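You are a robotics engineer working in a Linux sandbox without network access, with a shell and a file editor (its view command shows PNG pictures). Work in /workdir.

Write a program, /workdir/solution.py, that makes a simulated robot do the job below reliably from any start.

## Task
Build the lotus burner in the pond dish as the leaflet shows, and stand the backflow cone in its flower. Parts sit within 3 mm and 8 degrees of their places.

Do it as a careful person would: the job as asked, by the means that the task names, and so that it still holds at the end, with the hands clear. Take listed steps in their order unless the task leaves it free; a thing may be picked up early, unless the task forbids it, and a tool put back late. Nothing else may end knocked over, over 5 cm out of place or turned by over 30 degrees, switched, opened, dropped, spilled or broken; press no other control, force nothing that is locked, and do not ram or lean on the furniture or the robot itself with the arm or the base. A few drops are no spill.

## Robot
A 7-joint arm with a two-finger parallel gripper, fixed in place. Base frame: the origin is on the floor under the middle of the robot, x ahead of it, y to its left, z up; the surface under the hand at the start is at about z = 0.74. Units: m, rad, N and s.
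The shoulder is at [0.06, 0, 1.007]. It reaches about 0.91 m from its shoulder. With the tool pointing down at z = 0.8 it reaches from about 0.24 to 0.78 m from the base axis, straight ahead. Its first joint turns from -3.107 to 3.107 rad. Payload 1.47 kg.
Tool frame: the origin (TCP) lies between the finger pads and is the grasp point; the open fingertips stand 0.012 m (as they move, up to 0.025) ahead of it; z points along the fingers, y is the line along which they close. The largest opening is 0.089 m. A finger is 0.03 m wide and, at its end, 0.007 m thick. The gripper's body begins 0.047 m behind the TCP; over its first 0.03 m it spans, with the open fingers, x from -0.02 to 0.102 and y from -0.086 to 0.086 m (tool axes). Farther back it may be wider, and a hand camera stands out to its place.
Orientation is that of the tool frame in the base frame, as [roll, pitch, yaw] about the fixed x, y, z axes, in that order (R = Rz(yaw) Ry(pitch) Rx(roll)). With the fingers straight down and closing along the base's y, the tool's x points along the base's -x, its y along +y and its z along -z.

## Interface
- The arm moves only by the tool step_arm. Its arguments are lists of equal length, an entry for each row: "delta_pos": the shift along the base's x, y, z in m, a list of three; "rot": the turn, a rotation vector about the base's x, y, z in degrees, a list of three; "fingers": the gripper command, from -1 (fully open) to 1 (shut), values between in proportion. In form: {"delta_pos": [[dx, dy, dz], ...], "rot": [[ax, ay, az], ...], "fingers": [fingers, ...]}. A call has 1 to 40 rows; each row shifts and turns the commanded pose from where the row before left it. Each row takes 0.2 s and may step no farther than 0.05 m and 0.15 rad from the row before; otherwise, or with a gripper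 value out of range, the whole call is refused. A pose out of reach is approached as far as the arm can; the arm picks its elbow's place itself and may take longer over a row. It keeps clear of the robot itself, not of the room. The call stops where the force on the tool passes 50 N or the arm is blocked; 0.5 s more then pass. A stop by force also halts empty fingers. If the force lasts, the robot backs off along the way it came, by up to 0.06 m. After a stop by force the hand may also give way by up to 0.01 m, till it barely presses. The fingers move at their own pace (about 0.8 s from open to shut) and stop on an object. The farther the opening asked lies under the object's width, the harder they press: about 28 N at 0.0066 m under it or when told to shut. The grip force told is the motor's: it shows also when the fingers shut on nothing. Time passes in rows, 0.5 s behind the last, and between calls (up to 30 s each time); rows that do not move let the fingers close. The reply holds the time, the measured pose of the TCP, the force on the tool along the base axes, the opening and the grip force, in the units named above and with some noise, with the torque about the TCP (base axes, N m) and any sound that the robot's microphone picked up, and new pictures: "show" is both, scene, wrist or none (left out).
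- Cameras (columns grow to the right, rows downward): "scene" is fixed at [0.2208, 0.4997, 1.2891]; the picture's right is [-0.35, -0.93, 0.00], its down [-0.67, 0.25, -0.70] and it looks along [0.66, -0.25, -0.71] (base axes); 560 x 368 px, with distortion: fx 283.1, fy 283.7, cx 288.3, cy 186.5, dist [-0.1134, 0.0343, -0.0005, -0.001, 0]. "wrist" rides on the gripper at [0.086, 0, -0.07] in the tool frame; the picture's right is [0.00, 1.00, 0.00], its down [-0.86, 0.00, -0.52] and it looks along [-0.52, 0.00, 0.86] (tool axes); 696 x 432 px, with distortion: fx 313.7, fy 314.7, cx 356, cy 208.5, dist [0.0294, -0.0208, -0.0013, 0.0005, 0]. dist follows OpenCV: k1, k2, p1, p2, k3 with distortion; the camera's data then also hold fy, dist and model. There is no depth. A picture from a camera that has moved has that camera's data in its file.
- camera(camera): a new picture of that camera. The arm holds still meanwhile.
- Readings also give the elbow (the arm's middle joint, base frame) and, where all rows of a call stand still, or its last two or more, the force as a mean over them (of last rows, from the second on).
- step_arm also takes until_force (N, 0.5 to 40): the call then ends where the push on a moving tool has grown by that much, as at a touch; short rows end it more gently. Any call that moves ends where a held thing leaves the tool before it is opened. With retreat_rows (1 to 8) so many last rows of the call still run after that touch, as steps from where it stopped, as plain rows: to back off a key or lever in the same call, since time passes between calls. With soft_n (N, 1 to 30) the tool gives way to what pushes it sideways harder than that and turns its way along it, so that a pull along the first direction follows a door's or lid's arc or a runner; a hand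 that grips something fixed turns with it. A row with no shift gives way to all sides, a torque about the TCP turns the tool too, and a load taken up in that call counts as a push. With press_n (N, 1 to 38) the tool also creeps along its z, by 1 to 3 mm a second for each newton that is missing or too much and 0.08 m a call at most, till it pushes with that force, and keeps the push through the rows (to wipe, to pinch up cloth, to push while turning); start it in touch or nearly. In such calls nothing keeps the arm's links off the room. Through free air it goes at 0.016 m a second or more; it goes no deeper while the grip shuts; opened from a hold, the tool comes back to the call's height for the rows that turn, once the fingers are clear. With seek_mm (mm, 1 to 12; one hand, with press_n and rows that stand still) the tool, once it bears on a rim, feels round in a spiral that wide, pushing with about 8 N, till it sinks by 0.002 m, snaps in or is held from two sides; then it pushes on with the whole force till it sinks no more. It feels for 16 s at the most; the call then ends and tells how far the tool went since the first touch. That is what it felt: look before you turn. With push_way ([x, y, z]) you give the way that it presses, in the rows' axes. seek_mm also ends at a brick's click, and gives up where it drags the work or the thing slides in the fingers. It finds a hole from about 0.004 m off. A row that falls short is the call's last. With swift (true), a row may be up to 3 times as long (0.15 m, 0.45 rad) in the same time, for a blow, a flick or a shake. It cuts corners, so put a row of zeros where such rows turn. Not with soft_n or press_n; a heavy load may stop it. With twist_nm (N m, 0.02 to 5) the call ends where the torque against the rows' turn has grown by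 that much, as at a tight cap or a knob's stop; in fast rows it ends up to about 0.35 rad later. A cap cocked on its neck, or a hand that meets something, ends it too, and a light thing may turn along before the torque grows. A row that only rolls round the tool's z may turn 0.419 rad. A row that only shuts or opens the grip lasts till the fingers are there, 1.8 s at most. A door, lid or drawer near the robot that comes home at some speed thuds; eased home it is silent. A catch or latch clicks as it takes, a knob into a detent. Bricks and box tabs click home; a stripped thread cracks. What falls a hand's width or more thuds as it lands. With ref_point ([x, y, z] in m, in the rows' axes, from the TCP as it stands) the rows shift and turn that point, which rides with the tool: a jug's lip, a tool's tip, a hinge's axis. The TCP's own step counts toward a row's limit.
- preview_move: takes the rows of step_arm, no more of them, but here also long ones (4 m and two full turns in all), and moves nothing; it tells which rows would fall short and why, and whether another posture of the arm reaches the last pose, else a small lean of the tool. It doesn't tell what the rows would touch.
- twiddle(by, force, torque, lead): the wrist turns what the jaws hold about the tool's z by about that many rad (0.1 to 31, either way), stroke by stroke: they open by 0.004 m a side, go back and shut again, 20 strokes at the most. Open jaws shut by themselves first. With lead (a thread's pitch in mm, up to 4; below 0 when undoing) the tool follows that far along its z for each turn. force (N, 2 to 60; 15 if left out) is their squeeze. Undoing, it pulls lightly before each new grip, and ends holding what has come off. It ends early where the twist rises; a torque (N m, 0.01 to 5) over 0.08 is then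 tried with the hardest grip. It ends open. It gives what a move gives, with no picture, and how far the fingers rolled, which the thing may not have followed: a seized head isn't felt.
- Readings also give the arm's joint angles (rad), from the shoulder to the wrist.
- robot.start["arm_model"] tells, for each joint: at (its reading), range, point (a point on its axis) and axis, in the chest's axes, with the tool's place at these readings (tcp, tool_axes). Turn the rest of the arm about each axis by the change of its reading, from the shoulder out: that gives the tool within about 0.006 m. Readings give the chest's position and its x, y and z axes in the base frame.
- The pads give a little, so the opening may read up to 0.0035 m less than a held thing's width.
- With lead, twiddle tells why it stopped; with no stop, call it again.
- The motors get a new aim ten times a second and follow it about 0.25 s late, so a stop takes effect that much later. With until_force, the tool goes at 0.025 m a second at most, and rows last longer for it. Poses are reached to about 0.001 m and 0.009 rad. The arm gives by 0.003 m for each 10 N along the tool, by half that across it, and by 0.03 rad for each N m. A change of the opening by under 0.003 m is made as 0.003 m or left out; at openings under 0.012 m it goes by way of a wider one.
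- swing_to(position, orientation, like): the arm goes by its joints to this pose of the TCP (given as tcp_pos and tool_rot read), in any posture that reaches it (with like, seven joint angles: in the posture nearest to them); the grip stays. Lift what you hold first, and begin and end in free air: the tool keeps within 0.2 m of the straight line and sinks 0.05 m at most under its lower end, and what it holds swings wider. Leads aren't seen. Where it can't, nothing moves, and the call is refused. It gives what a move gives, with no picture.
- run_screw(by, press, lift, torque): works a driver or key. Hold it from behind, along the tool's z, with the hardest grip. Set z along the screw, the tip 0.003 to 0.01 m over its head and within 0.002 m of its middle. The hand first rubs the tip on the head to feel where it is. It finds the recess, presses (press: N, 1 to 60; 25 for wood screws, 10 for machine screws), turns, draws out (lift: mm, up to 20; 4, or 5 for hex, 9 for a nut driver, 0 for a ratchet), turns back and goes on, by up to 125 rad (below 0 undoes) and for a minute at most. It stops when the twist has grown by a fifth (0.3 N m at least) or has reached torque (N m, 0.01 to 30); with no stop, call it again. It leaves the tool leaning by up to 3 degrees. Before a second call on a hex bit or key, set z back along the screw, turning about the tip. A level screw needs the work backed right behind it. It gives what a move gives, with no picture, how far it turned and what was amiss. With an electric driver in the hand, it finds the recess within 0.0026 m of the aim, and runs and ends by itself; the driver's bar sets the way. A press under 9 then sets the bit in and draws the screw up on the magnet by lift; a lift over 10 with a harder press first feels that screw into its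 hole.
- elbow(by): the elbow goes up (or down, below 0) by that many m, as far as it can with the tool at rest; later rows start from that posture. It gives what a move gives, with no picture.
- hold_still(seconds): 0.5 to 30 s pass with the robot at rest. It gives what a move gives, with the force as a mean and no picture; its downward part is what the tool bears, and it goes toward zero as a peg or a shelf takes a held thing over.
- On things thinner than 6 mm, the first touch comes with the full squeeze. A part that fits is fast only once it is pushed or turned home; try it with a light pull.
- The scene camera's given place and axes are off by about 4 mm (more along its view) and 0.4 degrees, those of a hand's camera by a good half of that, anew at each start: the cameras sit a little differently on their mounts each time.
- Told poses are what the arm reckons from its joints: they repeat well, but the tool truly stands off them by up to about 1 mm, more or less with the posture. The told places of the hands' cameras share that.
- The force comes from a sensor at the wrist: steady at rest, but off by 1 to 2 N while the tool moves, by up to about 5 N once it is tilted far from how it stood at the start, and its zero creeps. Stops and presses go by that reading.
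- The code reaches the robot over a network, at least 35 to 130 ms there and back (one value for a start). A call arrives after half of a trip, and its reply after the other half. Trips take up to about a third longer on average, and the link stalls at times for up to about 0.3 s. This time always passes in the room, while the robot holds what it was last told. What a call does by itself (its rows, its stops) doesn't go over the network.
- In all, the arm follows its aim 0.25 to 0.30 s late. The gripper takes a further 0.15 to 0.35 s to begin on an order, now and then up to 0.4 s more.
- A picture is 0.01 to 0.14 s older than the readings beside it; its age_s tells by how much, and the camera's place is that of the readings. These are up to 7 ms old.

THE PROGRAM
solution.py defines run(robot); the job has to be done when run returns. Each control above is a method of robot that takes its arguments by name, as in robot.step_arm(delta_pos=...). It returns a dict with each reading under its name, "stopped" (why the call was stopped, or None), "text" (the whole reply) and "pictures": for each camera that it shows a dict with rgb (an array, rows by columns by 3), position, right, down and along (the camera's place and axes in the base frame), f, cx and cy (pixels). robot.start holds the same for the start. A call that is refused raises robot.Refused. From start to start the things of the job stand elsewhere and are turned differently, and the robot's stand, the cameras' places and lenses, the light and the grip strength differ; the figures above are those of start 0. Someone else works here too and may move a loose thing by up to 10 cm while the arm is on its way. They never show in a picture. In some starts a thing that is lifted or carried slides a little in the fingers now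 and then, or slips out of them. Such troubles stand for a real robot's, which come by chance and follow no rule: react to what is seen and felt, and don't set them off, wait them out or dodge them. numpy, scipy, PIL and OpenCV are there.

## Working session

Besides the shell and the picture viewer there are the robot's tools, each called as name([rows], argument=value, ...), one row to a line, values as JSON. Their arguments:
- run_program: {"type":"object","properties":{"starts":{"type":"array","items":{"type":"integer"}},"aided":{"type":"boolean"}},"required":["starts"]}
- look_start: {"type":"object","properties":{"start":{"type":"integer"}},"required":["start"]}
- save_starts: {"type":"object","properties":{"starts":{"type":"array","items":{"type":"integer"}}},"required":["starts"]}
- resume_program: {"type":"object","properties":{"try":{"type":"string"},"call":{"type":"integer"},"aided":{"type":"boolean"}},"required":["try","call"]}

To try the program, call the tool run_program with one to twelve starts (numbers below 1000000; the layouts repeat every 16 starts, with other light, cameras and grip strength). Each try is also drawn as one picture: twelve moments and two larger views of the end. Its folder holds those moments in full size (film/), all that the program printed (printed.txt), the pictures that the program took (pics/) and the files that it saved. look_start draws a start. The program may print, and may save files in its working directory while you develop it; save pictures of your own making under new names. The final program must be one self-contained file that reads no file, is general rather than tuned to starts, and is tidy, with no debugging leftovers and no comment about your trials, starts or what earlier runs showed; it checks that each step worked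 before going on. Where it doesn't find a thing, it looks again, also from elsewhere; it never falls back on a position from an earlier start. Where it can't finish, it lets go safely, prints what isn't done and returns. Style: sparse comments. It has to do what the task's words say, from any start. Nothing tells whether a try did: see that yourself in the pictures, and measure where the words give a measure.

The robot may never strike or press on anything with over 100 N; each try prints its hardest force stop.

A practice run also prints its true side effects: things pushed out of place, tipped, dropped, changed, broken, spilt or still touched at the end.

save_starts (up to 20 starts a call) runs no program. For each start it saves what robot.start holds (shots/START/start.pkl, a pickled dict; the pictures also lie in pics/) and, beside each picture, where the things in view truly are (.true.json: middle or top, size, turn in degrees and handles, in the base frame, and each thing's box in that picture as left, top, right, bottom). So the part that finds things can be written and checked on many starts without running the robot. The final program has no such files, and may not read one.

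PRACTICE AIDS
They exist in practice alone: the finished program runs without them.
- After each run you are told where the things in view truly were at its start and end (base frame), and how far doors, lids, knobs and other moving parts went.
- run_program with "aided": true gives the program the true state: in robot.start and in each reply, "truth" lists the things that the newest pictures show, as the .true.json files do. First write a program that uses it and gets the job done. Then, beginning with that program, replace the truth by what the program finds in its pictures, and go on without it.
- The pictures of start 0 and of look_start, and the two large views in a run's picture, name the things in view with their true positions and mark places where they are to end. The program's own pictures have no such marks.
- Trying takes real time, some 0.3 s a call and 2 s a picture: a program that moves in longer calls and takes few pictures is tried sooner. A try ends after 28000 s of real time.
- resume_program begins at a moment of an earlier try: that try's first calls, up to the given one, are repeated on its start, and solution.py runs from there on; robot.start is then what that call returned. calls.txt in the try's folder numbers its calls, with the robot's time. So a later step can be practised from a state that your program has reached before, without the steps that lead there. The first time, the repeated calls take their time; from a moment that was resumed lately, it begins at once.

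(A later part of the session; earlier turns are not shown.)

```bash
cd /workdir && cat src/g_job.py
```

```text
# The job

LOOKOUTS = [(0.52, 0.38, 0.3, 0.65), (0.55, 0.05, 0.0, 0.65), (0.52, -0.25, -0.3, 0.65), (0.6, 0.25, 0.3, 0.95),
            (0.42, 0.42, 0.8, 0.45), (0.5, 0.1, 0.1, 0.1), (0.45, -0.2, -0.5, 0.15), (0.6, -0.15, -0.2, 0.95)]
FLAT_FINDERS = {"leaflet": find_leaflet, "dish": find_dish, "rack": find_rack}
SUPPORT = {"leaflet": 0.5, "dish": 0.42, "rack": 0.18, "flower": 0.3, "bud": 0.35}
RETRY_SHIFTS = np.r_[np.zeros((3, 3)), ring(1.6, 0, 5), ring(3.2, 0, 7)] * MM
TRIES = 6


def trusted(name, found):
    return found is not None and found.good(SUPPORT.get(name, 0.42), 10 if name in PARTS else 35)


class Builder:
    def __init__(self, robot):
        self.arm = Arm(robot)
        self.poses, self.built, self.racked = {}, [], []
        self.planner = Planner(self.arm.kinematics, self.poses)
        self.load = self.mount = None

    @property
    def held(self):
        return self.arm.tool @ self.load.grip

    # Moving

    def travel(self, goal):
        for attempt in range(4):
            routes = self.planner.routes(self.arm.tool, self.arm.joints, goal, self.arm.opening, self.load)
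            route = next(islice(routes, attempt, None), None)
            arrived = route and all(self.arm.swing(*stop) for stop in route)
            self.check_hold()
            if arrived:
                return
        raise Trouble("the arm finds no clear way")

    def creep(self, goal, force=6):
        """A short straight move, to a pose or by a shift, that ends at a touch."""
        arrived = (self.arm.move if isinstance(goal, Pose) else self.arm.step)(goal, pace=5 * MM, until_force=force)
        self.check_hold()
        return arrived

    def rise(self, height):
        self.arm.step(UP * max(0, height - self.arm.aim[2]))
        self.check_hold()

    def check_hold(self):
        if self.load and self.arm.opening < 0.6 * PARTS[self.load.name].grip_width:
            name, self.load = self.load.name, None
            raise Trouble(f"the {name} is not in the fingers")

    # Looking

    def look(self):
        view = View(self.arm.picture(), self.mount)
        self.check_hold()
        view.cover("hand", finger_pieces(self.arm.opening), self.arm.tool)
        if self.load:
            view.cover(self.load.name, PARTS[self.load.name].pieces, self.held)
        for name, pose in self.poses.items():
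            view.cover(name, THINGS[name].pieces, pose)
        return view

    def note(self, name, pose, views=()):
        """Keeps a thing's new pose; what stands in it goes along."""
        if name in self.poses:
            motion = pose @ self.poses[name].inverse()
            for rider in {"dish": self.built, "rack": self.racked}.get(name, ()):
                self.poses[rider] = motion @ self.poses[rider]
        self.poses[name] = pose
        for view, other in product(views, self.poses):
            view.cover(other, THINGS[other].pieces, self.poses[other])

    def forget(self, name):
        self.poses.pop(name, None)
        for names in (self.racked, self.built):
            if name in names:
                names.remove(name)

    def find(self, name, views):
        found = FLAT_FINDERS[name](views) if name in FLAT_FINDERS else find_loose(views, name, self.poses.get("dish"))
        if trusted(name, found):
            self.note(name, found.pose, views)
        return trusted(name, found)

    def search(self, names):
        """Looks over the table from one place after another, and returns those of the things that it hasn't found."""
        views, pictures = [], []
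        self.rise(1.03)
        for x, y, yaw, lean in LOOKOUTS:
            self.travel(Pose(np.array([x, y, 1.12 if self.load else 1.06]), hand_frame(yaw, lean)))
            views.append(self.look())
            pictures.append(self.arm.reply["pictures"]["wrist"])
            if len(views) < 3:
                continue
            if self.mount is None and self.arm.opening > FULL_OPEN - 0.003:
                self.mount = calibrate(pictures, self.arm.tool)
                for view in views * bool(self.mount):
                    view.camera = view.camera @ self.mount
            names = [name for name in names if not self.find(name, views)]
            if not names:
                break
        return names

    def find_again(self, name, view):
        if not self.find(name, [view]) and self.search([name]):
            raise Trouble(f"the {name} is nowhere to be seen")

    def search_rack(self, names):
        """Looks at the rack from the side, where the stems can be told by their lengths."""
        rack, views = self.poses["rack"], []
        for tool in self.planner.viewpoints(rack.at(0.06), 0.3, (0.6, 0.8), lambda _, sight: -3 * abs(sight @ rack.rot[:, 1]))[:2]:
            self.travel(tool)
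            views.append(self.look())
            if self.refit("rack", views[-1]) is False:
                self.find_again("rack", views[-1])
        for name, found in find_planted(views, self.planner.free_holes(), names).items():
            if found.good(0.22, 8):
                self.racked.append(name)
                self.note(name, found.pose)

    def search_place(self, name):
        """Looks from the side whether a part is in its place in the burner."""
        place = place_of(name, self.poses["dish"])
        aim = place.at(0.7 * PARTS[name].height)
        for tool in self.planner.viewpoints(aim, 0.25, (0.4, 0.7), lambda tool, _: self.planner.blindness(tool, place, name))[:4:3]:
            self.travel(tool)
            view = self.look()
            self.review("dish", view)
            self.built.append(name)
            self.note(name, place_of(name, self.poses["dish"]))
            if self.refit(name, view):
                return
            self.forget(name)

    def locate(self, name):
        self.rise(1.0)
        self.search_place(name)
        if name not in self.poses and name in PINNED:
            self.search_rack([name] + [other for other in STEMS if other != name and other not in self.poses])
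        if name not in self.poses and self.search([name]):
            raise Trouble(f"the {name} is nowhere to be seen")

    def refit(self, name, view):
        """Measures a thing afresh where it is thought to be. True if it is there, None if the picture can't tell."""
        pose = self.poses[name]
        if name in self.built:
            socket = self.poses["dish"].place(SOCKETS[STEPS[stack_of(name)[0]]] + UP * SOCKET_TOP)
            found = fit_built([view], name, pose, socket)
        elif name in self.racked:
            found = fit_planted([view], name, self.nearest_hole(pose))
        elif name in PARTS:
            found = (fit_lying if pose.fallen else fit_standing)([view], name, pose)
        else:
            found = fit_flat([view], name, pose, 2 * MM, 0.02, 300)
        set_in = name in self.built or name in self.racked
        if found.good(0.33, 10) if set_in else trusted(name, found):
            self.note(name, found.pose, [view])
            return True
        if set_in:
            return False if found.seen > 25 and found.support < 0.13 else None
        return False if found.seen >= (10 if name in PARTS else 35) else None

    def nearest_hole(self, pose):
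        return min(rack_seats(self.poses["rack"]), key=lambda seat: norm(seat.pos - pose.pos))

    def review(self, name, view):
        """Brings a thing and its loose neighbours up to date. Tells whether any of them has been moved."""
        before = dict(self.poses)
        base = "rack" if name in self.racked else "dish" if name in self.built else name
        loose = [other for other in before if other not in (*self.built, *self.racked, "leaflet", base)]
        for other in loose:
            if norm(before[other].pos - before[name].pos) < 0.16 and self.refit(other, view) is False:
                self.find(other, [view])
        if self.refit(base, view) is False:
            self.find_again(base, view)
            return True
        if name != base and self.refit(name, view) is False:
            self.forget(name)
            raise Trouble(f"the {name} is no longer where it stood")
        return max(norm(self.poses[other].pos - pose.pos) for other, pose in before.items()) > 7 * MM

    # Taking

    def take(self, name, target):
        """Closes the fingers on a part in a grip that serves for the target. Returns the height of the way out."""
        for _ in range(5):
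            seen = self.poses[name]
            _, load, stand = self.planner.transfer(name, target)
            if load is None:
                raise Trouble(f"there is no way to take the {name} to its place")
            self.arm.open_to(PARTS[name].grip_width + 0.014)
            self.travel(stand.top)
            if not self.review(name, self.look()) and self.reach(name, seen, stand):
                self.grasp(name)
                return stand.top.pos[2]
            self.rise(stand.top.pos[2])
        raise Trouble(f"the fingers do not get round the {name}")

    def reach(self, name, seen, stand):
        """Lowers the open fingers round a part, looking just before they come to its level and once they are there."""
        part = PARTS[name]

        def goal():
            return stand.tool.shifted((self.poses[name].at(part.grip_height) - seen.at(part.grip_height)) * [1, 1, 0])

        top = seen.place(part.balls[:, :3])[:, 2].max() + part.balls[:, 3].max()
        for height in (min(stand.lift, top + 6 * MM - lowest_point(stand.tool, self.arm.opening)), 0):
            if not self.creep(goal().shifted(UP * height)) and self.arm.tool.pos[2] > goal().pos[2] + 1.5 * MM:
                return False
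            view = self.look()
            if name in self.racked and self.refit("rack", view) is False or self.refit(name, view) is False:
                return False
        off = (goal().pos - self.arm.aim) * [1, 1, 0]
        return norm(off) < 0.7 * MM or self.creep(off)

    def grasp(self, name):
        part, grip = PARTS[name], self.arm.tool.inverse() @ self.poses[name]
        self.forget(name)
        self.arm.open_to(0)
        if abs(self.arm.opening - part.grip_width) > 4.5 * MM:
            self.arm.open_to(max(self.arm.opening, part.grip_width) + 0.008)
            self.creep(UP * 0.06)
            raise Trouble(f"the fingers have not closed on the {name}")
        point = grip.at(part.grip_height)
        grip = grip.turned(swing_between(grip.axis, unit(grip.axis * [1, 0, 1])), point)
        self.load = Load(name, grip.shifted(point * [0, -1, 0]))

    def lift(self, height):
        self.creep(UP * 0.018, 10)
        self.rise(height)

    # Setting down

    def seat(self, host):
        """Where the foot of the load has to go, upright, to enter a host as it stands now."""
        if isinstance(host, Pose):
            return self.nearest_hole(host) if self.load.name in PINNED else host
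        if host in PARTS:
            mouth = seat_on(host, self.poses[host]).at(PARTS[self.load.name].sinks)
            return standing(mouth, z=place_of(self.load.name, self.poses["dish"]).pos[2])
        return seat_on(host, self.poses["dish"])

    def tool_for(self, place):
        """The pose of the tool, turned as little as may be, that has the load upright at a place."""
        return Pose(place.pos, swing_between(self.held.axis, UP) @ self.held.rot) @ self.load.grip.inverse()

    def note_load(self, view, found):
        if found.good(0.22, 10):
            self.load.grip = self.arm.tool.inverse() @ found.pose
            view.cover(self.load.name, PARTS[self.load.name].pieces, found.pose)
        return found.good(0.22, 10)

    def aim(self, host, margin=0.015):
        """Measures the load and its host in one picture. Tells whether both are still much as they were."""
        view, before = self.look(), self.seat(host)
        self.note_load(view, fit_held(view, self.load.name, self.arm.tool, self.held, margin=margin))
        if isinstance(host, Pose):
            moved = self.load.name in PINNED and self.review("rack", view)
        else:
            moved = self.review(host if host in PARTS else "dish", view)
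        return not moved and norm(self.seat(host).pos - before.pos) < 0.012 and self.held.tilt < 0.12

    def set_on(self, host):
        """Carries the load to a socket, a part or a spot, and lowers it home. Returns the height of the way out."""
        part = PARTS[self.load.name]
        for _ in range(4):
            stand = self.planner.stand(self.load, self.seat(host), part.grip_width + 0.005)
            if stand.tool is None:
                raise Trouble(f"the {self.load.name} can't be set down as it is held")
            aside = unit(stand.tool.rot[:, 0] * [1, 1, 0]) * (-0.025 if part.lobes else 0)
            self.travel(stand.top.shifted(aside))
            if self.aim(host) and self.creep(self.tool_for(self.seat(host)).shifted(UP * stand.lift)) and self.insert(host):
                return stand.top.pos[2]
            self.rise(stand.top.pos[2])
        raise Trouble(f"the {self.load.name} does not go into its place")

    def insert(self, host):
        part = PARTS[self.load.name]
        above = UP * (part.sinks + 6 * MM)
        if not self.creep(self.tool_for(self.seat(host)).shifted(above)):
            return False
        for attempt, shift in enumerate(RETRY_SHIFTS):
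            if not self.aim(host, 0.06 if attempt else 0.015):
                return False
            home = self.tool_for(self.seat(host)).shifted(shift)
            self.creep(home.shifted(above))
            self.arm.step(-above - UP * 3 * MM, pace=2 * MM, until_force=part.push)
            if self.gone_home(self.seat(host)):
                return True
            self.creep(UP * (home.pos + above - self.arm.aim)[2], 10)
        return False

    def gone_home(self, seat):
        """Looks whether the load is on its seat, rather than on the rim or tipped in the fingers."""
        view, name = self.look(), self.load.name
        part, short = PARTS[name], self.held.pos[2] - seat.pos[2]
        if short > 2.8 * MM:
            rim = part.sinks if seat.pos[2] > TABLE else 0.0
            if abs(short - rim) < 5 * MM:
                self.note_load(view, fit_bearing(view, name, self.arm.tool, self.held, seat.pos[2] + rim - 0.5 * MM))
            return False
        if name == "cone":
            return True
        floor = seat.pos[2] + PIN - 2 * MM if name in PINNED else 0.0
        seen = self.note_load(view, fit_held(view, name, self.arm.tool, self.held, floor, 0.06))
        return seen and self.held.tilt < 0.13 and norm((self.held.at(PIN) - seat.at(PIN)) * [0.7, 0.7, 1]) < 4 * MM

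    def let_go(self, place, height):
        """Centres the load on its place, opens the fingers and draws them up and away."""
        name, upright = self.load.name, self.tool_for(place)
        if name not in PINNED and norm((place.pos - self.held.pos)[:2]) > 0.8 * MM:
            self.creep(Pose(np.r_[upright.pos[:2], self.arm.aim[2]], upright.rot), 3)
        self.note(name, upright @ self.load.grip)
        self.release(height)

    def release(self, height):
        self.load = None
        self.arm.open_to(self.arm.opening + 0.006)
        self.creep(UP * 0.022, 5)
        self.rise(height)

    def park(self, spot):
        name, height = self.load.name, self.set_on(spot)
        self.let_go(self.seat(spot), height)
        self.racked += [name] * (name in PINNED)

    def put_down(self):
        """Frees the hand: stands the load on a free spot or, failing that, lowers it to the table as it is held."""
        name, opening = self.load.name, self.arm.opening + 0.005
        self.rise(1.03)
        try:
            self.park(min(self.planner.stopovers(name), key=lambda spot: self.planner.stand(self.load, spot, opening).cost))
        except Trouble:
            if self.load:
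                spot = self.planner.clearings(name)[0].at(0.25)
                self.rise(1.03)
                self.travel(Pose(spot, hand_frame(azimuth(spot), 0.0)))
                self.creep(UP * (TABLE - lowest_point(self.arm.tool, opening, self.load) - 0.005), 4)
                self.release(1.0)

    # The steps

    def survey(self):
        self.rise(1.08)
        pos = np.array([0.45, np.clip(self.arm.tool.pos[1], -0.2, 0.2), 1.08])
        self.travel(Pose(pos, hand_frame(azimuth(pos), 0.0)))
        missing = self.search([name for name in THINGS if name not in STEMS])
        if "dish" in missing or "rack" in missing:
            raise Trouble("the dish or the rack is nowhere to be seen")
        self.planner.ground = [pose.pos[:2] for pose in self.poses.values()]
        self.search_rack(STEMS)

    def add(self, name):
        if name not in self.poses:
            self.locate(name)
        if name in self.built:
            return
        other, spot = self.planner.first_move(name, place_of(name, self.poses["dish"]))
        if other:
            self.lift(self.take(other, spot))
            self.park(spot)
        self.lift(self.take(name, place_of(name, self.poses["dish"])))
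        height = self.set_on(STEPS[name])
        self.let_go(place_of(name, self.poses["dish"]), height)
        self.built.append(name)
        if not self.refit(name, self.look()):
            self.forget(name)

    def inspect(self):
        """Looks down on the burner and centres what leans. Tells whether all was in order."""
        for tool in self.planner.viewpoints(self.poses["dish"].at(0.1), 0.3, (0.05, 0.25), lambda _, sight: 10 * sight[2])[:1]:
            self.travel(tool)
        view = self.look()
        self.review("dish", view)
        tops = [name for name in STEPS if name not in STEMS]
        for name in tops:
            if self.refit(name, view) is False:
                self.forget(name)
        if len(self.built) < len(STEPS):
            return False
        offsets = {name: self.poses[name].at(0.02) - place_of(name, self.poses["dish"]).at(0.02) for name in tops}
        leaning = [name for name in tops if name != "cone" and norm(offsets[name][:2]) > 2.2 * MM]
        for name in leaning:
            self.straighten(name)
        return not leaning

    def straighten(self, name):
        height = self.take(name, place_of(name, self.poses["dish"]))
        self.let_go(place_of(name, self.poses["dish"]), height)
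        self.built.append(name)
        for other in stack_of(name):
            pose = self.poses[other]
            self.note(other, Pose(place_of(other, self.poses["dish"]).pos, swing_between(pose.axis, UP) @ pose.rot))

    def build(self):
        self.survey()
        tries = Counter()
        while True:
            name = next((name for name in STEPS if name not in self.built), None)
            tries[name] += 1
            if tries[name] > TRIES:
                raise Trouble(f"the {name} can't be put in its place" if name else "a stem still leans")
            try:
                if name:
                    self.add(name)
                elif self.inspect():
                    return
            except Trouble as trouble:
                print(f"Trouble: {trouble}.")
                if self.load:
                    self.put_down()
                elif name:
                    self.forget(name)


def run(robot):
    builder = Builder(robot)
    try:
        builder.build()
        print("The lotus burner is built and the cone stands in its flower.")
    except Trouble as trouble:
        print(f"Not done: {trouble}. Not in place: {', '.join(name for name in STEPS if name not in builder.built) or 'nothing'}.")
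```

```bash
cd /workdir && cat devhooks.py modes.py devmodes.py build.sh
```

```text
# ---- DEV HOOKS
import pickle as _pk, time as _tm, traceback as _tb
_NAMES={'large lotus leaf':'large leaf','medium lotus leaf':'medium leaf','small lotus leaf':'small leaf','lotus flower':'flower','lotus bud':'bud','backflow cone':'cone','pond dish':'dish','stem rack':'rack'}
class _D: mode=""; E=[]; T={}; t=0; b=None; log=[]; F=None; depth=0; n=0; pic=0
def _w(*a): print(f"{_D.n:4d} {_D.t:6.1f}",' '*_D.depth,*a,file=_D.F,flush=True)
def _mm(v): return '['+' '.join(f'{x*1000:.1f}' for x in v)+']'
def _err(name,pose):
    t=_D.T.get(name)
    if t is None or name=='leaflet': return ''
    h=PARTS[name].height if name in PARTS else t['size'][2]
    e=pose.at(h/2)-t['centre']; o=np.median(_D.E[-15:],0) if len(_D.E)>3 else 0
    if norm(e)<.006: _D.E.append(e)
    e=e-o
    return f"err{_mm(e)} tilt {np.degrees(pose.tilt):.1f}/{t['tilt']}"+(' BAD' if norm(e)>.0025 else '')
_read=Arm.read
def read(self,reply):
    _read(self,reply); _D.t=reply['time_s']; _D.n+=1
    if reply.get('pictures',{}).get('wrist') and _D.n>1:
        _D.T={_NAMES.get(t['name'],t['name']):t for t in reply.get('truth',[])}
        p=dict(reply['pictures']['wrist']); p['png']=cv2.imencode('.png',p.pop('rgb')[:,:,::-1])[1]; b=_D.b
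        _D.log.append(dict(tag=f'{len(_D.log)}',pic=p,truth=reply.get('truth',[]),pos=self.tool.pos,rot=self.tool.rot,opening=self.opening,held=b.load and b.load.name,grip=b.load and (b.load.grip.pos,b.load.grip.rot),poses={k:(v.pos,v.rot) for k,v in b.poses.items()},built=list(b.built),racked=list(b.racked),mount=b.mount and (b.mount.pos,b.mount.rot),t=_D.t)); _w('PIC',len(_D.log)-1)
    extra=[l for l in reply.get('text','').split('\n') if l and not l.startswith(('time_s','tcp_pos','tool_rot','wrist_','opening','finger_f','joint','elbow','chest','mean force','truth','picture'))]
    if extra and _D.n>1: _w('text',[e[:(220 if _D.t<80 else 50)] for e in extra],_mm(self.tool.pos),'open',self.opening,'F',reply['wrist_force'])
Arm.read=read
def _trace(cls,name,fmt=None):
    f=getattr(cls,name)
    def g(self,*a,**k):
        _w(name,*[x if isinstance(x,(str,int,list)) else _mm(x.pos) if isinstance(x,Pose) else '' for x in a]); _D.depth+=1; t=_tm.process_time()
        try: r=f(self,*a,**k)
        except Exception as e: _w('EXC',repr(e)); raise
        finally: _D.depth-=1
        if fmt: _w(' ->',fmt(self,r,*a))
        return r
    setattr(cls,name,g)
for _n in('search','sort_stems','take','set_on','let_go','add','put_back','locate','find_again','straighten'): _trace(Builder,_n)
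_trace(Builder,'insert',lambda s,r,*a:(r,_mm((s.arm.tool@s.load.grip).pos-s.seat(a[0]).pos)))
_trace(Builder,'grasp',lambda s,r,*a:(s.arm.opening,f'lean {np.degrees(np.arctan2(*(s.load.grip.axis*[1,1,-1])[[0,2]])):.0f}'))
_sw=Arm.swing
def swing(self,q,goal,leg=1.1):
    r=_sw(self,q,goal,leg); _w('swing',_mm(goal.pos),r,leg,'dq',np.round(np.abs(self.joints-q).max(),2),*(['q',np.round(self.joints,2),np.round(q,2)] if not r or np.abs(self.joints-q).max()>.4 else [])); return r
Arm.swing=swing
def _fits(fn,pos):
    f=globals()[fn]
    def g(*a,**k):
        r=f(*a,**k)
        if _tb.extract_stack(limit=2)[0].name in('refit','find','aim','gone_home'):
            n=a[pos] if pos else fn[5:]; _w(fn,n,*([f'sup {r.support:.2f} seen {r.seen:.0f}',_err(n,r.pose)] if r else ['None']))
        return r
    globals()[fn]=g; return g
for _n in('fit_built','fit_planted','fit_standing','fit_flat','find_standing','fit_held','fit_bearing'): _fits(_n,1)
for _n in FLAT_FINDERS: FLAT_FINDERS[_n]=_fits('find_'+_n,0)
_fs=find_stems
def find_stems(*a):
    r=_fs(*a)
    for n,f in r.items(): _w('find_stems',n,f'sup {f.support:.2f} seen {f.seen:.0f}',_err(n,f.pose))
    return r
_bi=Builder.__init__
def _init(self,robot): _D.b=self; _bi(self,robot)
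Builder.__init__=_init
_run=run
def run(robot):
    _D.F=open('trace.txt','w')
    _D.mode=next((m for k,m in _MODES if norm(np.array(robot.start['tcp_pos'])-k)<4e-4),''); _w('mode',_D.mode)
    try: (_drop if _D.mode=='drop' else _run)(robot)
    finally: _pk.dump(_D.log,open('log.pkl','wb')); _w('END cpu',round(_tm.process_time()))
_trace(Builder,'gone_home',lambda s,r,*a:r)
_trace(Builder,'inspect',lambda s,r,*a:(r,{k:_mm((s.poses[k].at(.02)-place_of(k,s.poses['dish']).at(.02))[:2]) for k in s.built if k not in STEMS}))

_step=Arm.step
def step(self,shift,*a,**k):
    b=_D.b
    if _D.mode=='aim' and k.get('pace')==2*MM and b.load.name not in _D.hit:
        _D.hit.append(b.load.name); rng=np.random.default_rng(_D.n); h=b.held
        d=unit(h.pos-self.tool.place(CAMERA)); d=d/norm(d[:2])*.0045*rng.choice([-1,1]); d[2]=np.clip(d[2],-.0035,.0035); _w('INJECT',_mm(d))
        b.load.grip=self.tool.inverse()@h.shifted(d); _step(self,-d)
    return _step(self,shift,*a,**k)
Arm.step=step; _D.hit=[]
_lg=Builder.let_go
def let_go(self,place,height):
    if _D.mode=='lean' and self.load.name in('flower','small leaf') and self.load.name not in _D.hit:
        _D.hit.append(self.load.name); place=place.shifted(unit(place.pos-self.poses['dish'].at(place.pos[2]-TABLE))*(.008 if self.load.name=='flower' else .006)); _w('INJECT lean')
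    return _lg(self,place,height)
Builder.let_go=let_go
def _drop(robot):
    b=Builder(robot); b.survey(); b.sort_stems(); rng=np.random.default_rng(_D.n+int(robot.start['tcp_pos'][0]*1e4)); at={}
    G=np.array([(x,y) for x in np.arange(.36,.72,.02) for y in np.arange(-.35,.5,.02) if .42<np.hypot(x,y)<.7])
    for name in ['bud','cone','flower','small leaf','medium leaf','large leaf','long stem','extra long stem','medium stem','short stem']:
        try:
            b.lift(b.take(name,b.poses[name])); B=b.planner.balls(); gap=np.array([norm(B[::7,:2]-g).min() for g in G]); xy=G[np.argmax(np.minimum(gap,.13)+rng.random(len(G))*.01)]
            h=b.held; t=b.arm.tool.turned(turn(UP*(azimuth(xy)-azimuth(h.pos))),h.pos).shifted(np.r_[xy,TABLE+rng.uniform(.04,.14)]-h.pos)
            b.travel(t); b.arm.open_to(b.arm.opening+.01); b.load=None; b.arm.open_to(.089); b.look(); b.rise(1.0); b.look()
            if name in _D.T: at[name]=np.array(_D.T[name]['centre']); b.poses[name]=standing(at[name],z=TABLE-PARTS[name].height+.04); _w('DROP',name,_D.T[name],_mm(xy))
        except Trouble as e:
            _w('EXC drop',e)
            if b.load: b.arm.open_to(.089); b.load=None
            b.rise(1.03)
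    for x,y,yaw,lean in LOOKOUTS:
        b.travel(Pose(np.array([x,y,1.06]),hand_frame(yaw,lean))); b.look()
        at.update({n:np.array(t['centre']) for n,t in _D.T.items() if n in PARTS})
    for name,c in at.items():
        for side in(1,-1):
            for t in b.planner.viewpoints(c,.24,(.35,),lambda s:side*3*s[1])[:1]:
                try: b.travel(t); b.look()
                except Trouble: pass
import sys,pickle
M=[(pickle.load(open(f'shots/{s}/start.pkl','rb'))['tcp_pos'],a.split('=')[0]) for a in sys.argv[1:] for s in a.split('=')[1].split(',')]
open('devmodes.py','w').write(f'_MODES={[(list(map(float,k)),m) for k,m in M]}\n')
_MODES=[([0.4591, -0.0563, 1.04], 'lean'), ([0.4164, -0.2817, 1.0609], 'aim'), ([0.3935, 0.0314, 1.0731], 'aim'), ([0.3689, -0.2885, 1.0899], 'drop'), ([0.4672, -0.2591, 1.0094], 'drop'), ([0.3885, -0.0352, 1.0785], 'drop'), ([0.4521, -0.0982, 1.0358], 'drop')]
#!/bin/bash
# ./build.sh [dev]
cd /workdir; cat src/[a-z]_*.py > solution.py; [ "$1" = dev ] && cat devhooks.py devmodes.py >> solution.py; python3 -c "import solution" && wc -l solution.py
```

```bash
cd /workdir && cat src/a_geom.py src/b_see.py
```

```text
"""Build the lotus burner in the pond dish and stand the backflow cone in its flower."""
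from collections import Counter
from dataclasses import dataclass, field
from itertools import combinations_with_replacement, islice, permutations, product

import cv2
import numpy as np
from scipy.spatial.transform import Rotation

UP = np.array([0.0, 0.0, 1.0])
FLIP = np.diag([1.0, -1.0, -1.0])
MM = 0.001
TABLE = 0.74
SHOULDER = np.array([0.06, 0.0, 1.007])
FULL_OPEN = 0.089


# Geometry

def norm(v):
    return np.linalg.norm(v, axis=-1)


def unit(v):
    return v / np.maximum(norm(v)[..., None], 1e-12)


def wrap(a):
    return (a + np.pi) % (2 * np.pi) - np.pi


def turn(vector):
    return Rotation.from_rotvec(vector).as_matrix()


def turn_between(a, b):
    return Rotation.from_matrix(b @ np.swapaxes(a, -1, -2)).as_rotvec()


def angle_between(a, b):
    return np.arccos(np.clip(a @ b, -1, 1))


def swing_between(a, b):
    """The smallest turn that takes one direction to another."""
    side = np.cross(a, b)
    if norm(side) < 1e-9:
        side = np.cross(a, [0.6, 0.8, 0.1])
    return turn(unit(side) * angle_between(a, b))


def azimuth(p):
    return np.arctan2(p[..., 1] - SHOULDER[1], p[..., 0] - SHOULDER[0])


def hand_frame(yaw, lean):
    """Fingers down, the camera on the side of yaw, the fingertips leaning that way."""
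    return turn(np.multiply.outer(yaw, UP)) @ turn(np.multiply.outer(lean, [0, -1, 0])) @ FLIP


def tipped(heading, tilt):
    return turn(UP * heading) @ turn([0, tilt, 0])


def ring(radius, z, n=32):
    a = np.arange(n) * 2 * np.pi / n
    return np.c_[radius * np.cos(a), radius * np.sin(a), z + np.zeros(n)]


def box(xs, ys, zs):
    return np.array(list(product(xs, ys, zs)), float)


@dataclass
class Pose:
    """A frame. That of a part lies in the middle of its foot, with z along its axis."""
    pos: np.ndarray
    rot: np.ndarray = field(default_factory=lambda: np.eye(3))

    @property
    def axis(self):
        return self.rot[:, 2]

    @property
    def tilt(self):
        return angle_between(self.axis, UP)

    @property
    def fallen(self):
        return self.tilt > 0.4

    def at(self, height):
        return self.pos + self.axis * height

    def place(self, points):
        return np.asarray(points, float) @ self.rot.T + self.pos

    def inverse(self):
        return Pose(-self.rot.T @ self.pos, self.rot.T)

    def shifted(self, shift):
        return Pose(self.pos + shift, self.rot)

    def turned(self, rot, pivot):
        return Pose(pivot + rot @ (self.pos - pivot), rot @ self.rot)

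    def __matmul__(self, other):
        return Pose(self.place(other.pos), self.rot @ other.rot)


def standing(xy, yaw=0.0, z=TABLE):
    return Pose(np.array([xy[0], xy[1], z]), turn(UP * yaw))


# Pictures

# Ranges of hue, saturation and value in a picture balanced on the table's wood; some have a second set, for shade.
COLOURS = {
    "wood": (24, 33, 0.30, 0.75, 0.35, 3), "bamboo": (31.3, 50, 0.20, 0.56, 0.28, 3, 26, 45, 0.30, 0.8, 0.02, 0.55),
    "rack": (4, 25, 0.14, 0.60, 0.18, 0.95), "glaze": (135, 225, 0.06, 1, 0.25, 3),
    "brass": (30, 100, 0.22, 1.1, 0.08, 3), "fish": (4, 22, 0.30, 1.1, 0.6, 3),
    "dark green": (102, 150, 0.14, 1, 0.12, 3), "green": (65, 100, 0.22, 1, 0.15, 3),
    "yellow": (41, 60, 0.28, 1, 0.22, 3), "stalk": (50, 130, 0.24, 1, 0.10, 1.3),
    "pink": (-45, 14, 0.16, 0.8, 0.22, 3, -35, 5, 0.28, 0.8, 0.05, 0.4), "gold": (26, 50, 0.36, 1, 0.28, 3),
    "black": (-100, 280, -1, 2, -1, 0.30), "paper": (-100, 280, -1, 0.17, 0.95, 3),
    "dark rim": (48, 165, 0.04, 1, 0.10, 3), "green rim": (44, 125, 0.10, 1, 0.12, 3), "yellow rim": (36, 65, 0.18, 1, 0.18, 3),
    "dot": (-100, 280, -1, 2, -1, 0.45), "hand": (-100, 280, -1, 0.33, -1, 0.55),
}
WOOD = np.array([1.0, 0.74, 0.49], np.float32)
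OPPONENT = np.array([[0.25, 0.35, 0.15], [1.3, -1.3, 0.0], [0.0, 1.0, -1.0]], np.float32)


@dataclass
class Piece:
    """A convex piece of a thing. It is solid, an inlay or a hole in a solid, or a dark node round it."""
    colour: str
    points: np.ndarray
    role: str = "solid"
    weight: float = 1.0


class View:
    def __init__(self, picture, mount=None):
        self.camera = Pose(np.array(picture["position"]), np.array([picture[k] for k in ("right", "down", "along")]).T)
        if mount is not None:
            self.camera = self.camera @ mount
        self.focal = np.array([picture["f"], picture.get("fy", picture["f"])])
        self.centre = np.array([picture["cx"], picture["cy"]])
        self.dist = np.array(picture.get("dist", np.zeros(5)), float)
        rgb = cv2.GaussianBlur(np.asarray(picture["rgb"], np.float32) / 255, (0, 0), 0.7)
        self.size = np.array(rgb.shape[1::-1])
        balanced = rgb * (WOOD / self.wood_colour(rgb))
        self.hsv = cv2.cvtColor(balanced, cv2.COLOR_RGB2HSV)
        self.hsv[..., 0] = (self.hsv[..., 0] + 90) % 360 - 90
        self.tones = balanced @ OPPONENT.T
        self.maps = {}
        self.covers = {}

    @staticmethod
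    def wood_colour(rgb):
        pixels = rgb[::6, ::6].reshape(-1, 3) + 0.01
        ratios = np.log(pixels[:, ::2] / pixels[:, 1:2])
        middle = np.array([0.3, -0.41])
        for width in (0.16, 0.09, 0.06):
            like = (norm((ratios - middle) * [1, 0.6]) < width) & (pixels[:, 1] > 0.15)
            if like.sum() < 30:
                return WOOD * 0.53
            middle = np.median(ratios[like], 0)
        return np.median(pixels[like] - 0.01, 0).astype(np.float32)

    def likeness(self, colour):
        if colour not in self.maps:
            low, high = np.moveaxis(np.array(COLOURS[colour], np.float32).reshape(-1, 1, 1, 3, 2), -1, 0)
            soft = np.array([3 if colour in ("wood", "bamboo") else 6, 0.08, 0.12], np.float32)
            grade = np.clip(np.minimum(self.hsv - low, high - self.hsv) / soft + 0.5, 0, 1)
            self.maps[colour] = (grade[..., 0] * grade[..., 1] * grade[..., 2]).max(0)
        return self.maps[colour]

    def project(self, points):
        local = (points - self.camera.pos) @ self.camera.rot
        flat = local[..., :2] / np.maximum(local[..., 2:], 0.005)
        x, y = np.moveaxis(flat, -1, 0)
        k1, k2, p1, p2, _ = self.dist
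        r2 = x * x + y * y
        capped = np.minimum(r2, 2.0)
        skew = np.stack([2 * p1 * x * y + p2 * (r2 + 2 * x * x), p1 * (r2 + 2 * y * y) + 2 * p2 * x * y], -1)
        bent = flat * (1 + k1 * capped + k2 * capped ** 2)[..., None] + skew * (r2 < 2)[..., None]
        return bent * self.focal + self.centre

    def on_level(self, px, z):
        matrix = np.array([[self.focal[0], 0, self.centre[0]], [0, self.focal[1], self.centre[1]], [0, 0, 1]])
        flat = cv2.undistortPoints(np.asarray(px, float).reshape(-1, 1, 2), matrix, self.dist)[:, 0]
        rays = np.c_[flat, np.ones(len(flat))] @ self.camera.rot.T
        return self.camera.pos + rays * ((z - self.camera.pos[2]) / np.minimum(rays[:, 2], -0.02))[:, None]

    def inside(self, px, margin=3):
        return ((px >= margin) & (px <= self.size - 1 - margin)).all(-1)

    def range_to(self, points):
        return norm(points - self.camera.pos)

    def hull(self, points):
        px = self.project(points)
        order = cv2.convexHull(px.astype(np.float32), returnPoints=False)[:, 0]
        return px[order], order

    def cover(self, name, pieces, pose):
        """Notes what a thing hides in this picture."""
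        self.covers[name] = []
        for piece in pieces:
            points = pose.place(piece.points)
            ahead = (points - self.camera.pos) @ self.camera.axis > 0.02
            if piece.role == "solid" and ahead.sum() > 2:
                outline = np.round(self.hull(points[ahead])[0]).astype(np.int32)
                self.covers[name].append((outline, self.range_to(points).min(), points[:, 2].max()))

    def free_range(self, ignore=()):
        """For each pixel, how far the camera sees at least before a known thing is in the way."""
        x, y = np.meshgrid(*[(np.arange(n) - c).astype(np.float32) / f for n, c, f in zip(self.size, self.centre, self.focal)])
        up = self.camera.rot[2].astype(np.float32)
        descent = np.maximum(-(x * up[0] + y * up[1] + up[2]) / np.sqrt(x * x + y * y + 1), 1e-3)
        ranges = np.full(self.size[::-1], 9.0, np.float32)
        for outline, nearest, top in (hull for name, hulls in self.covers.items() if name not in ignore for hull in hulls):
            low, high = np.clip([outline.min(0), outline.max(0) + 1], 0, self.size)
            if (high > low).all():
                patch = np.s_[low[1]:high[1], low[0]:high[0]]
                hidden = cv2.fillConvexPoly(np.zeros(ranges[patch].shape, np.uint8), (outline - low).astype(np.int32), 1)
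                reach = np.maximum(nearest, (self.camera.pos[2] - top) / descent[patch])
                np.minimum(ranges[patch], reach, out=ranges[patch], where=hidden > 0, casting="unsafe")
        return cv2.erode(ranges, np.ones((5, 5), np.uint8))

    def evidence(self, px, normals, colour):
        """The contrast across an outline at these pixels, and how well it fits the colour within."""
        if colour == "node":
            left, middle, right = (sample(self.hsv, px + t * normals)[..., 2] for t in (-2, 0, 2))
            contrast = (left + right - 2 * middle) / (left + right + 0.1)
            dip = np.maximum(np.minimum(left, right) - middle, 0) / (left + right + 0.1)
            return contrast, dip / (dip + 0.04)
        contrast = norm(sample(self.tones, px + normals) - sample(self.tones, px - normals))
        within, without = (sample(self.likeness(colour), px + t * normals) for t in (-2, 2))
        return contrast, contrast / (contrast + 0.035) * (0.08 + 0.92 * within * (1 - 0.75 * without))


def sample(image, px):
    px = np.atleast_3d(px).astype(np.float32) if px.ndim == 3 else px[None].astype(np.float32)
    return cv2.remap(image, px, None, cv2.INTER_LINEAR, borderMode=cv2.BORDER_REPLICATE)


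def within_polygon(polygon, px, margin):
    edges = unit(np.roll(polygon, -1, 0) - polygon)
    offsets = px[:, None] - polygon
    return (offsets[..., 0] * edges[:, 1] - offsets[..., 1] * edges[:, 0]).max(1) < margin


@dataclass
class Outline:
    """Points on the visible outline of a piece, in the thing's frame, with their normals in the picture."""
    view: View
    piece: Piece
    points: np.ndarray
    normals: np.ndarray
    weight: float


def outlines(view, pieces, pose, ranges, floor):
    placed = [pose.place(piece.points) for piece in pieces]
    hulls = [view.hull(points) for points in placed]
    distances = [view.range_to(points.mean(0)) for points in placed]
    found = []
    for i, (piece, (polygon, order)) in enumerate(zip(pieces, hulls)):
        edges = np.roll(polygon, -1, 0) - polygon
        marks = np.r_[0, np.cumsum(norm(edges))]
        if piece.weight == 0 or marks[-1] < 8:
            continue
        count = int(np.clip(marks[-1] / 3, 12, 110))
        steps = np.interp((np.arange(count) + 0.5) / count * marks[-1], marks, np.arange(len(marks)))
        k, share = steps.astype(int), steps[:, None] % 1
        points = piece.points[order[k]] * (1 - share) + piece.points[np.roll(order, -1)[k]] * share
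        normals = unit(edges[k][:, ::-1] * [1, -1]) * (-1 if piece.role == "hole" else 1)
        world = pose.place(points)
        px = view.project(world)
        keep = view.inside(px) & (world[:, 2] > floor) & (sample(ranges, px)[0] > view.range_to(world))
        if piece.role == "node":
            keep &= (unit(world - placed[i].mean(0)) * unit(view.camera.pos - world)).sum(1) > 0.1
        elif piece.role != "solid":
            keep &= unit(view.camera.pos - world) @ pose.axis > 0.4
        for j, other in enumerate(pieces):
            in_front = distances[j] < distances[i] or (other.colour == piece.colour and piece.role == "solid")
            if j != i and other.role == "solid" and in_front and piece.role in ("solid", "node") and other.colour != "glaze":
                if piece.role == "solid" or other.points[:, 2].min() > piece.points[0, 2]:
                    keep &= ~within_polygon(hulls[j][0], px, 0.5)
        if keep.any():
            found.append(Outline(view, piece, points[keep], normals[keep], piece.weight * min(1.0, marks[-1] / 3 / count)))
    return found


def freedoms(shifts=(), turns=()):
    """The ways a pose may be off, each of one standard deviation, as rows of shift and turn."""
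    return np.array([np.r_[v, 0, 0, 0] for v in shifts] + [np.r_[0, 0, 0, w] for w in turns])


@dataclass
class Fit:
    pose: Pose
    support: float = 0.0
    seen: float = 0.0
    spread: np.ndarray = None
    pivot: np.ndarray = None

    def good(self, support=0.4, seen=12):
        return self.support >= support and self.seen >= seen

    def doubt(self, point):
        """The standard deviation of a point of the thing."""
        return np.sqrt(((self.spread[:, :3] + np.cross(self.spread[:, 3:], point - self.pivot)) ** 2).sum())


def fit(views, pieces, guess, free, pivot=None, ignore=(), floor=0.0, tries=600):
    """Moves a thing's model within its freedoms until its outline lies on the edges in the pictures."""
    pivot = guess.pos if pivot is None else pivot
    ranges = [view.free_range(ignore) for view in views]
    rng = np.random.default_rng(0)

    def posed(p):
        twist = p @ free
        return guess.turned(turn(twist[3:]), pivot).shifted(twist[:3])

    def linearised(p):
        poses = [posed(p + step) for step in np.r_[np.zeros((1, len(p))), 0.01 * np.eye(len(p))]]
        for view, depth in zip(views, ranges):
            for line in outlines(view, pieces, poses[0], depth, floor):
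                px = view.project(np.array([pose.place(line.points) for pose in poses]))
                yield line, px[0], (px[1:] - px[0]) / 0.01

    def search(p):
        lines, centres = list(linearised(p)), np.zeros((1, len(p)))
        for width in (1.2, 0.45, 0.2):
            trials = np.r_[centres, centres[rng.integers(len(centres), size=tries)] + width * rng.normal(size=(tries, len(p)))]
            scores = -0.4 * ((p + trials) ** 2).sum(1)
            for line, px, slopes in lines:
                moved = px[::2] + np.tensordot(trials, slopes[:, ::2], 1)
                scores += line.weight * line.view.evidence(moved, line.normals[::2], line.piece.colour)[1].sum(1)
            centres = trials[np.argsort(-scores)[:6]]
        return p + centres[0]

    def refine(p, widths):
        along = np.arange(-7, 7.1, 0.5)[:, None]
        rows = []
        for line, px, slopes in linearised(p):
            contrast, strength = line.view.evidence(px + along[..., None] * line.normals, line.normals, line.piece.colour)
            before, here, after = contrast[:-2], contrast[1:-1], contrast[2:]
            offsets = along[1:-1] + 0.25 * np.clip((after - before) / np.maximum(2 * here - before - after, 1e-6), -1, 1)
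            peaks = strength[1:-1] * ((here >= before) & (here > after))
            rows.append((offsets.T, peaks.T, (slopes * line.normals).sum(2).T, np.full(len(px), line.weight)))
        if not rows:
            return p, Fit(posed(p), spread=free, pivot=pivot)
        offsets, peaks, slopes, weights = map(np.concatenate, zip(*rows))
        step = np.zeros(len(p))
        for width in widths:
            pull = peaks ** 2 * np.exp(-0.5 * ((offsets - (slopes @ step)[:, None]) / width) ** 2)
            pull *= (weights / (pull.sum(1) + 0.08))[:, None] / (0.5 + width ** 2)
            normal = slopes.T @ (slopes * pull.sum(1)[:, None]) + np.eye(len(p))
            step = np.linalg.solve(normal, slopes.T @ (pull * offsets).sum(1) - p)
        backing = (peaks * np.exp(-0.5 * ((offsets - (slopes @ step)[:, None]) / 1.2) ** 2)).max(1)
        spread = np.linalg.cholesky(np.linalg.inv(normal)).T @ free
        return p + step, Fit(posed(p + step), backing @ weights / weights.sum(), weights.sum(), spread, pivot + (p + step) @ free[:, :3])

    p = np.zeros(len(free))
    if tries:
        p = search(p)
    for widths in ((3, 3, 2, 2, 1.5), (2, 1.5, 1.2, 1), (1.2, 1, 1, 1)):
        p, result = refine(p, widths)
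    return result
```

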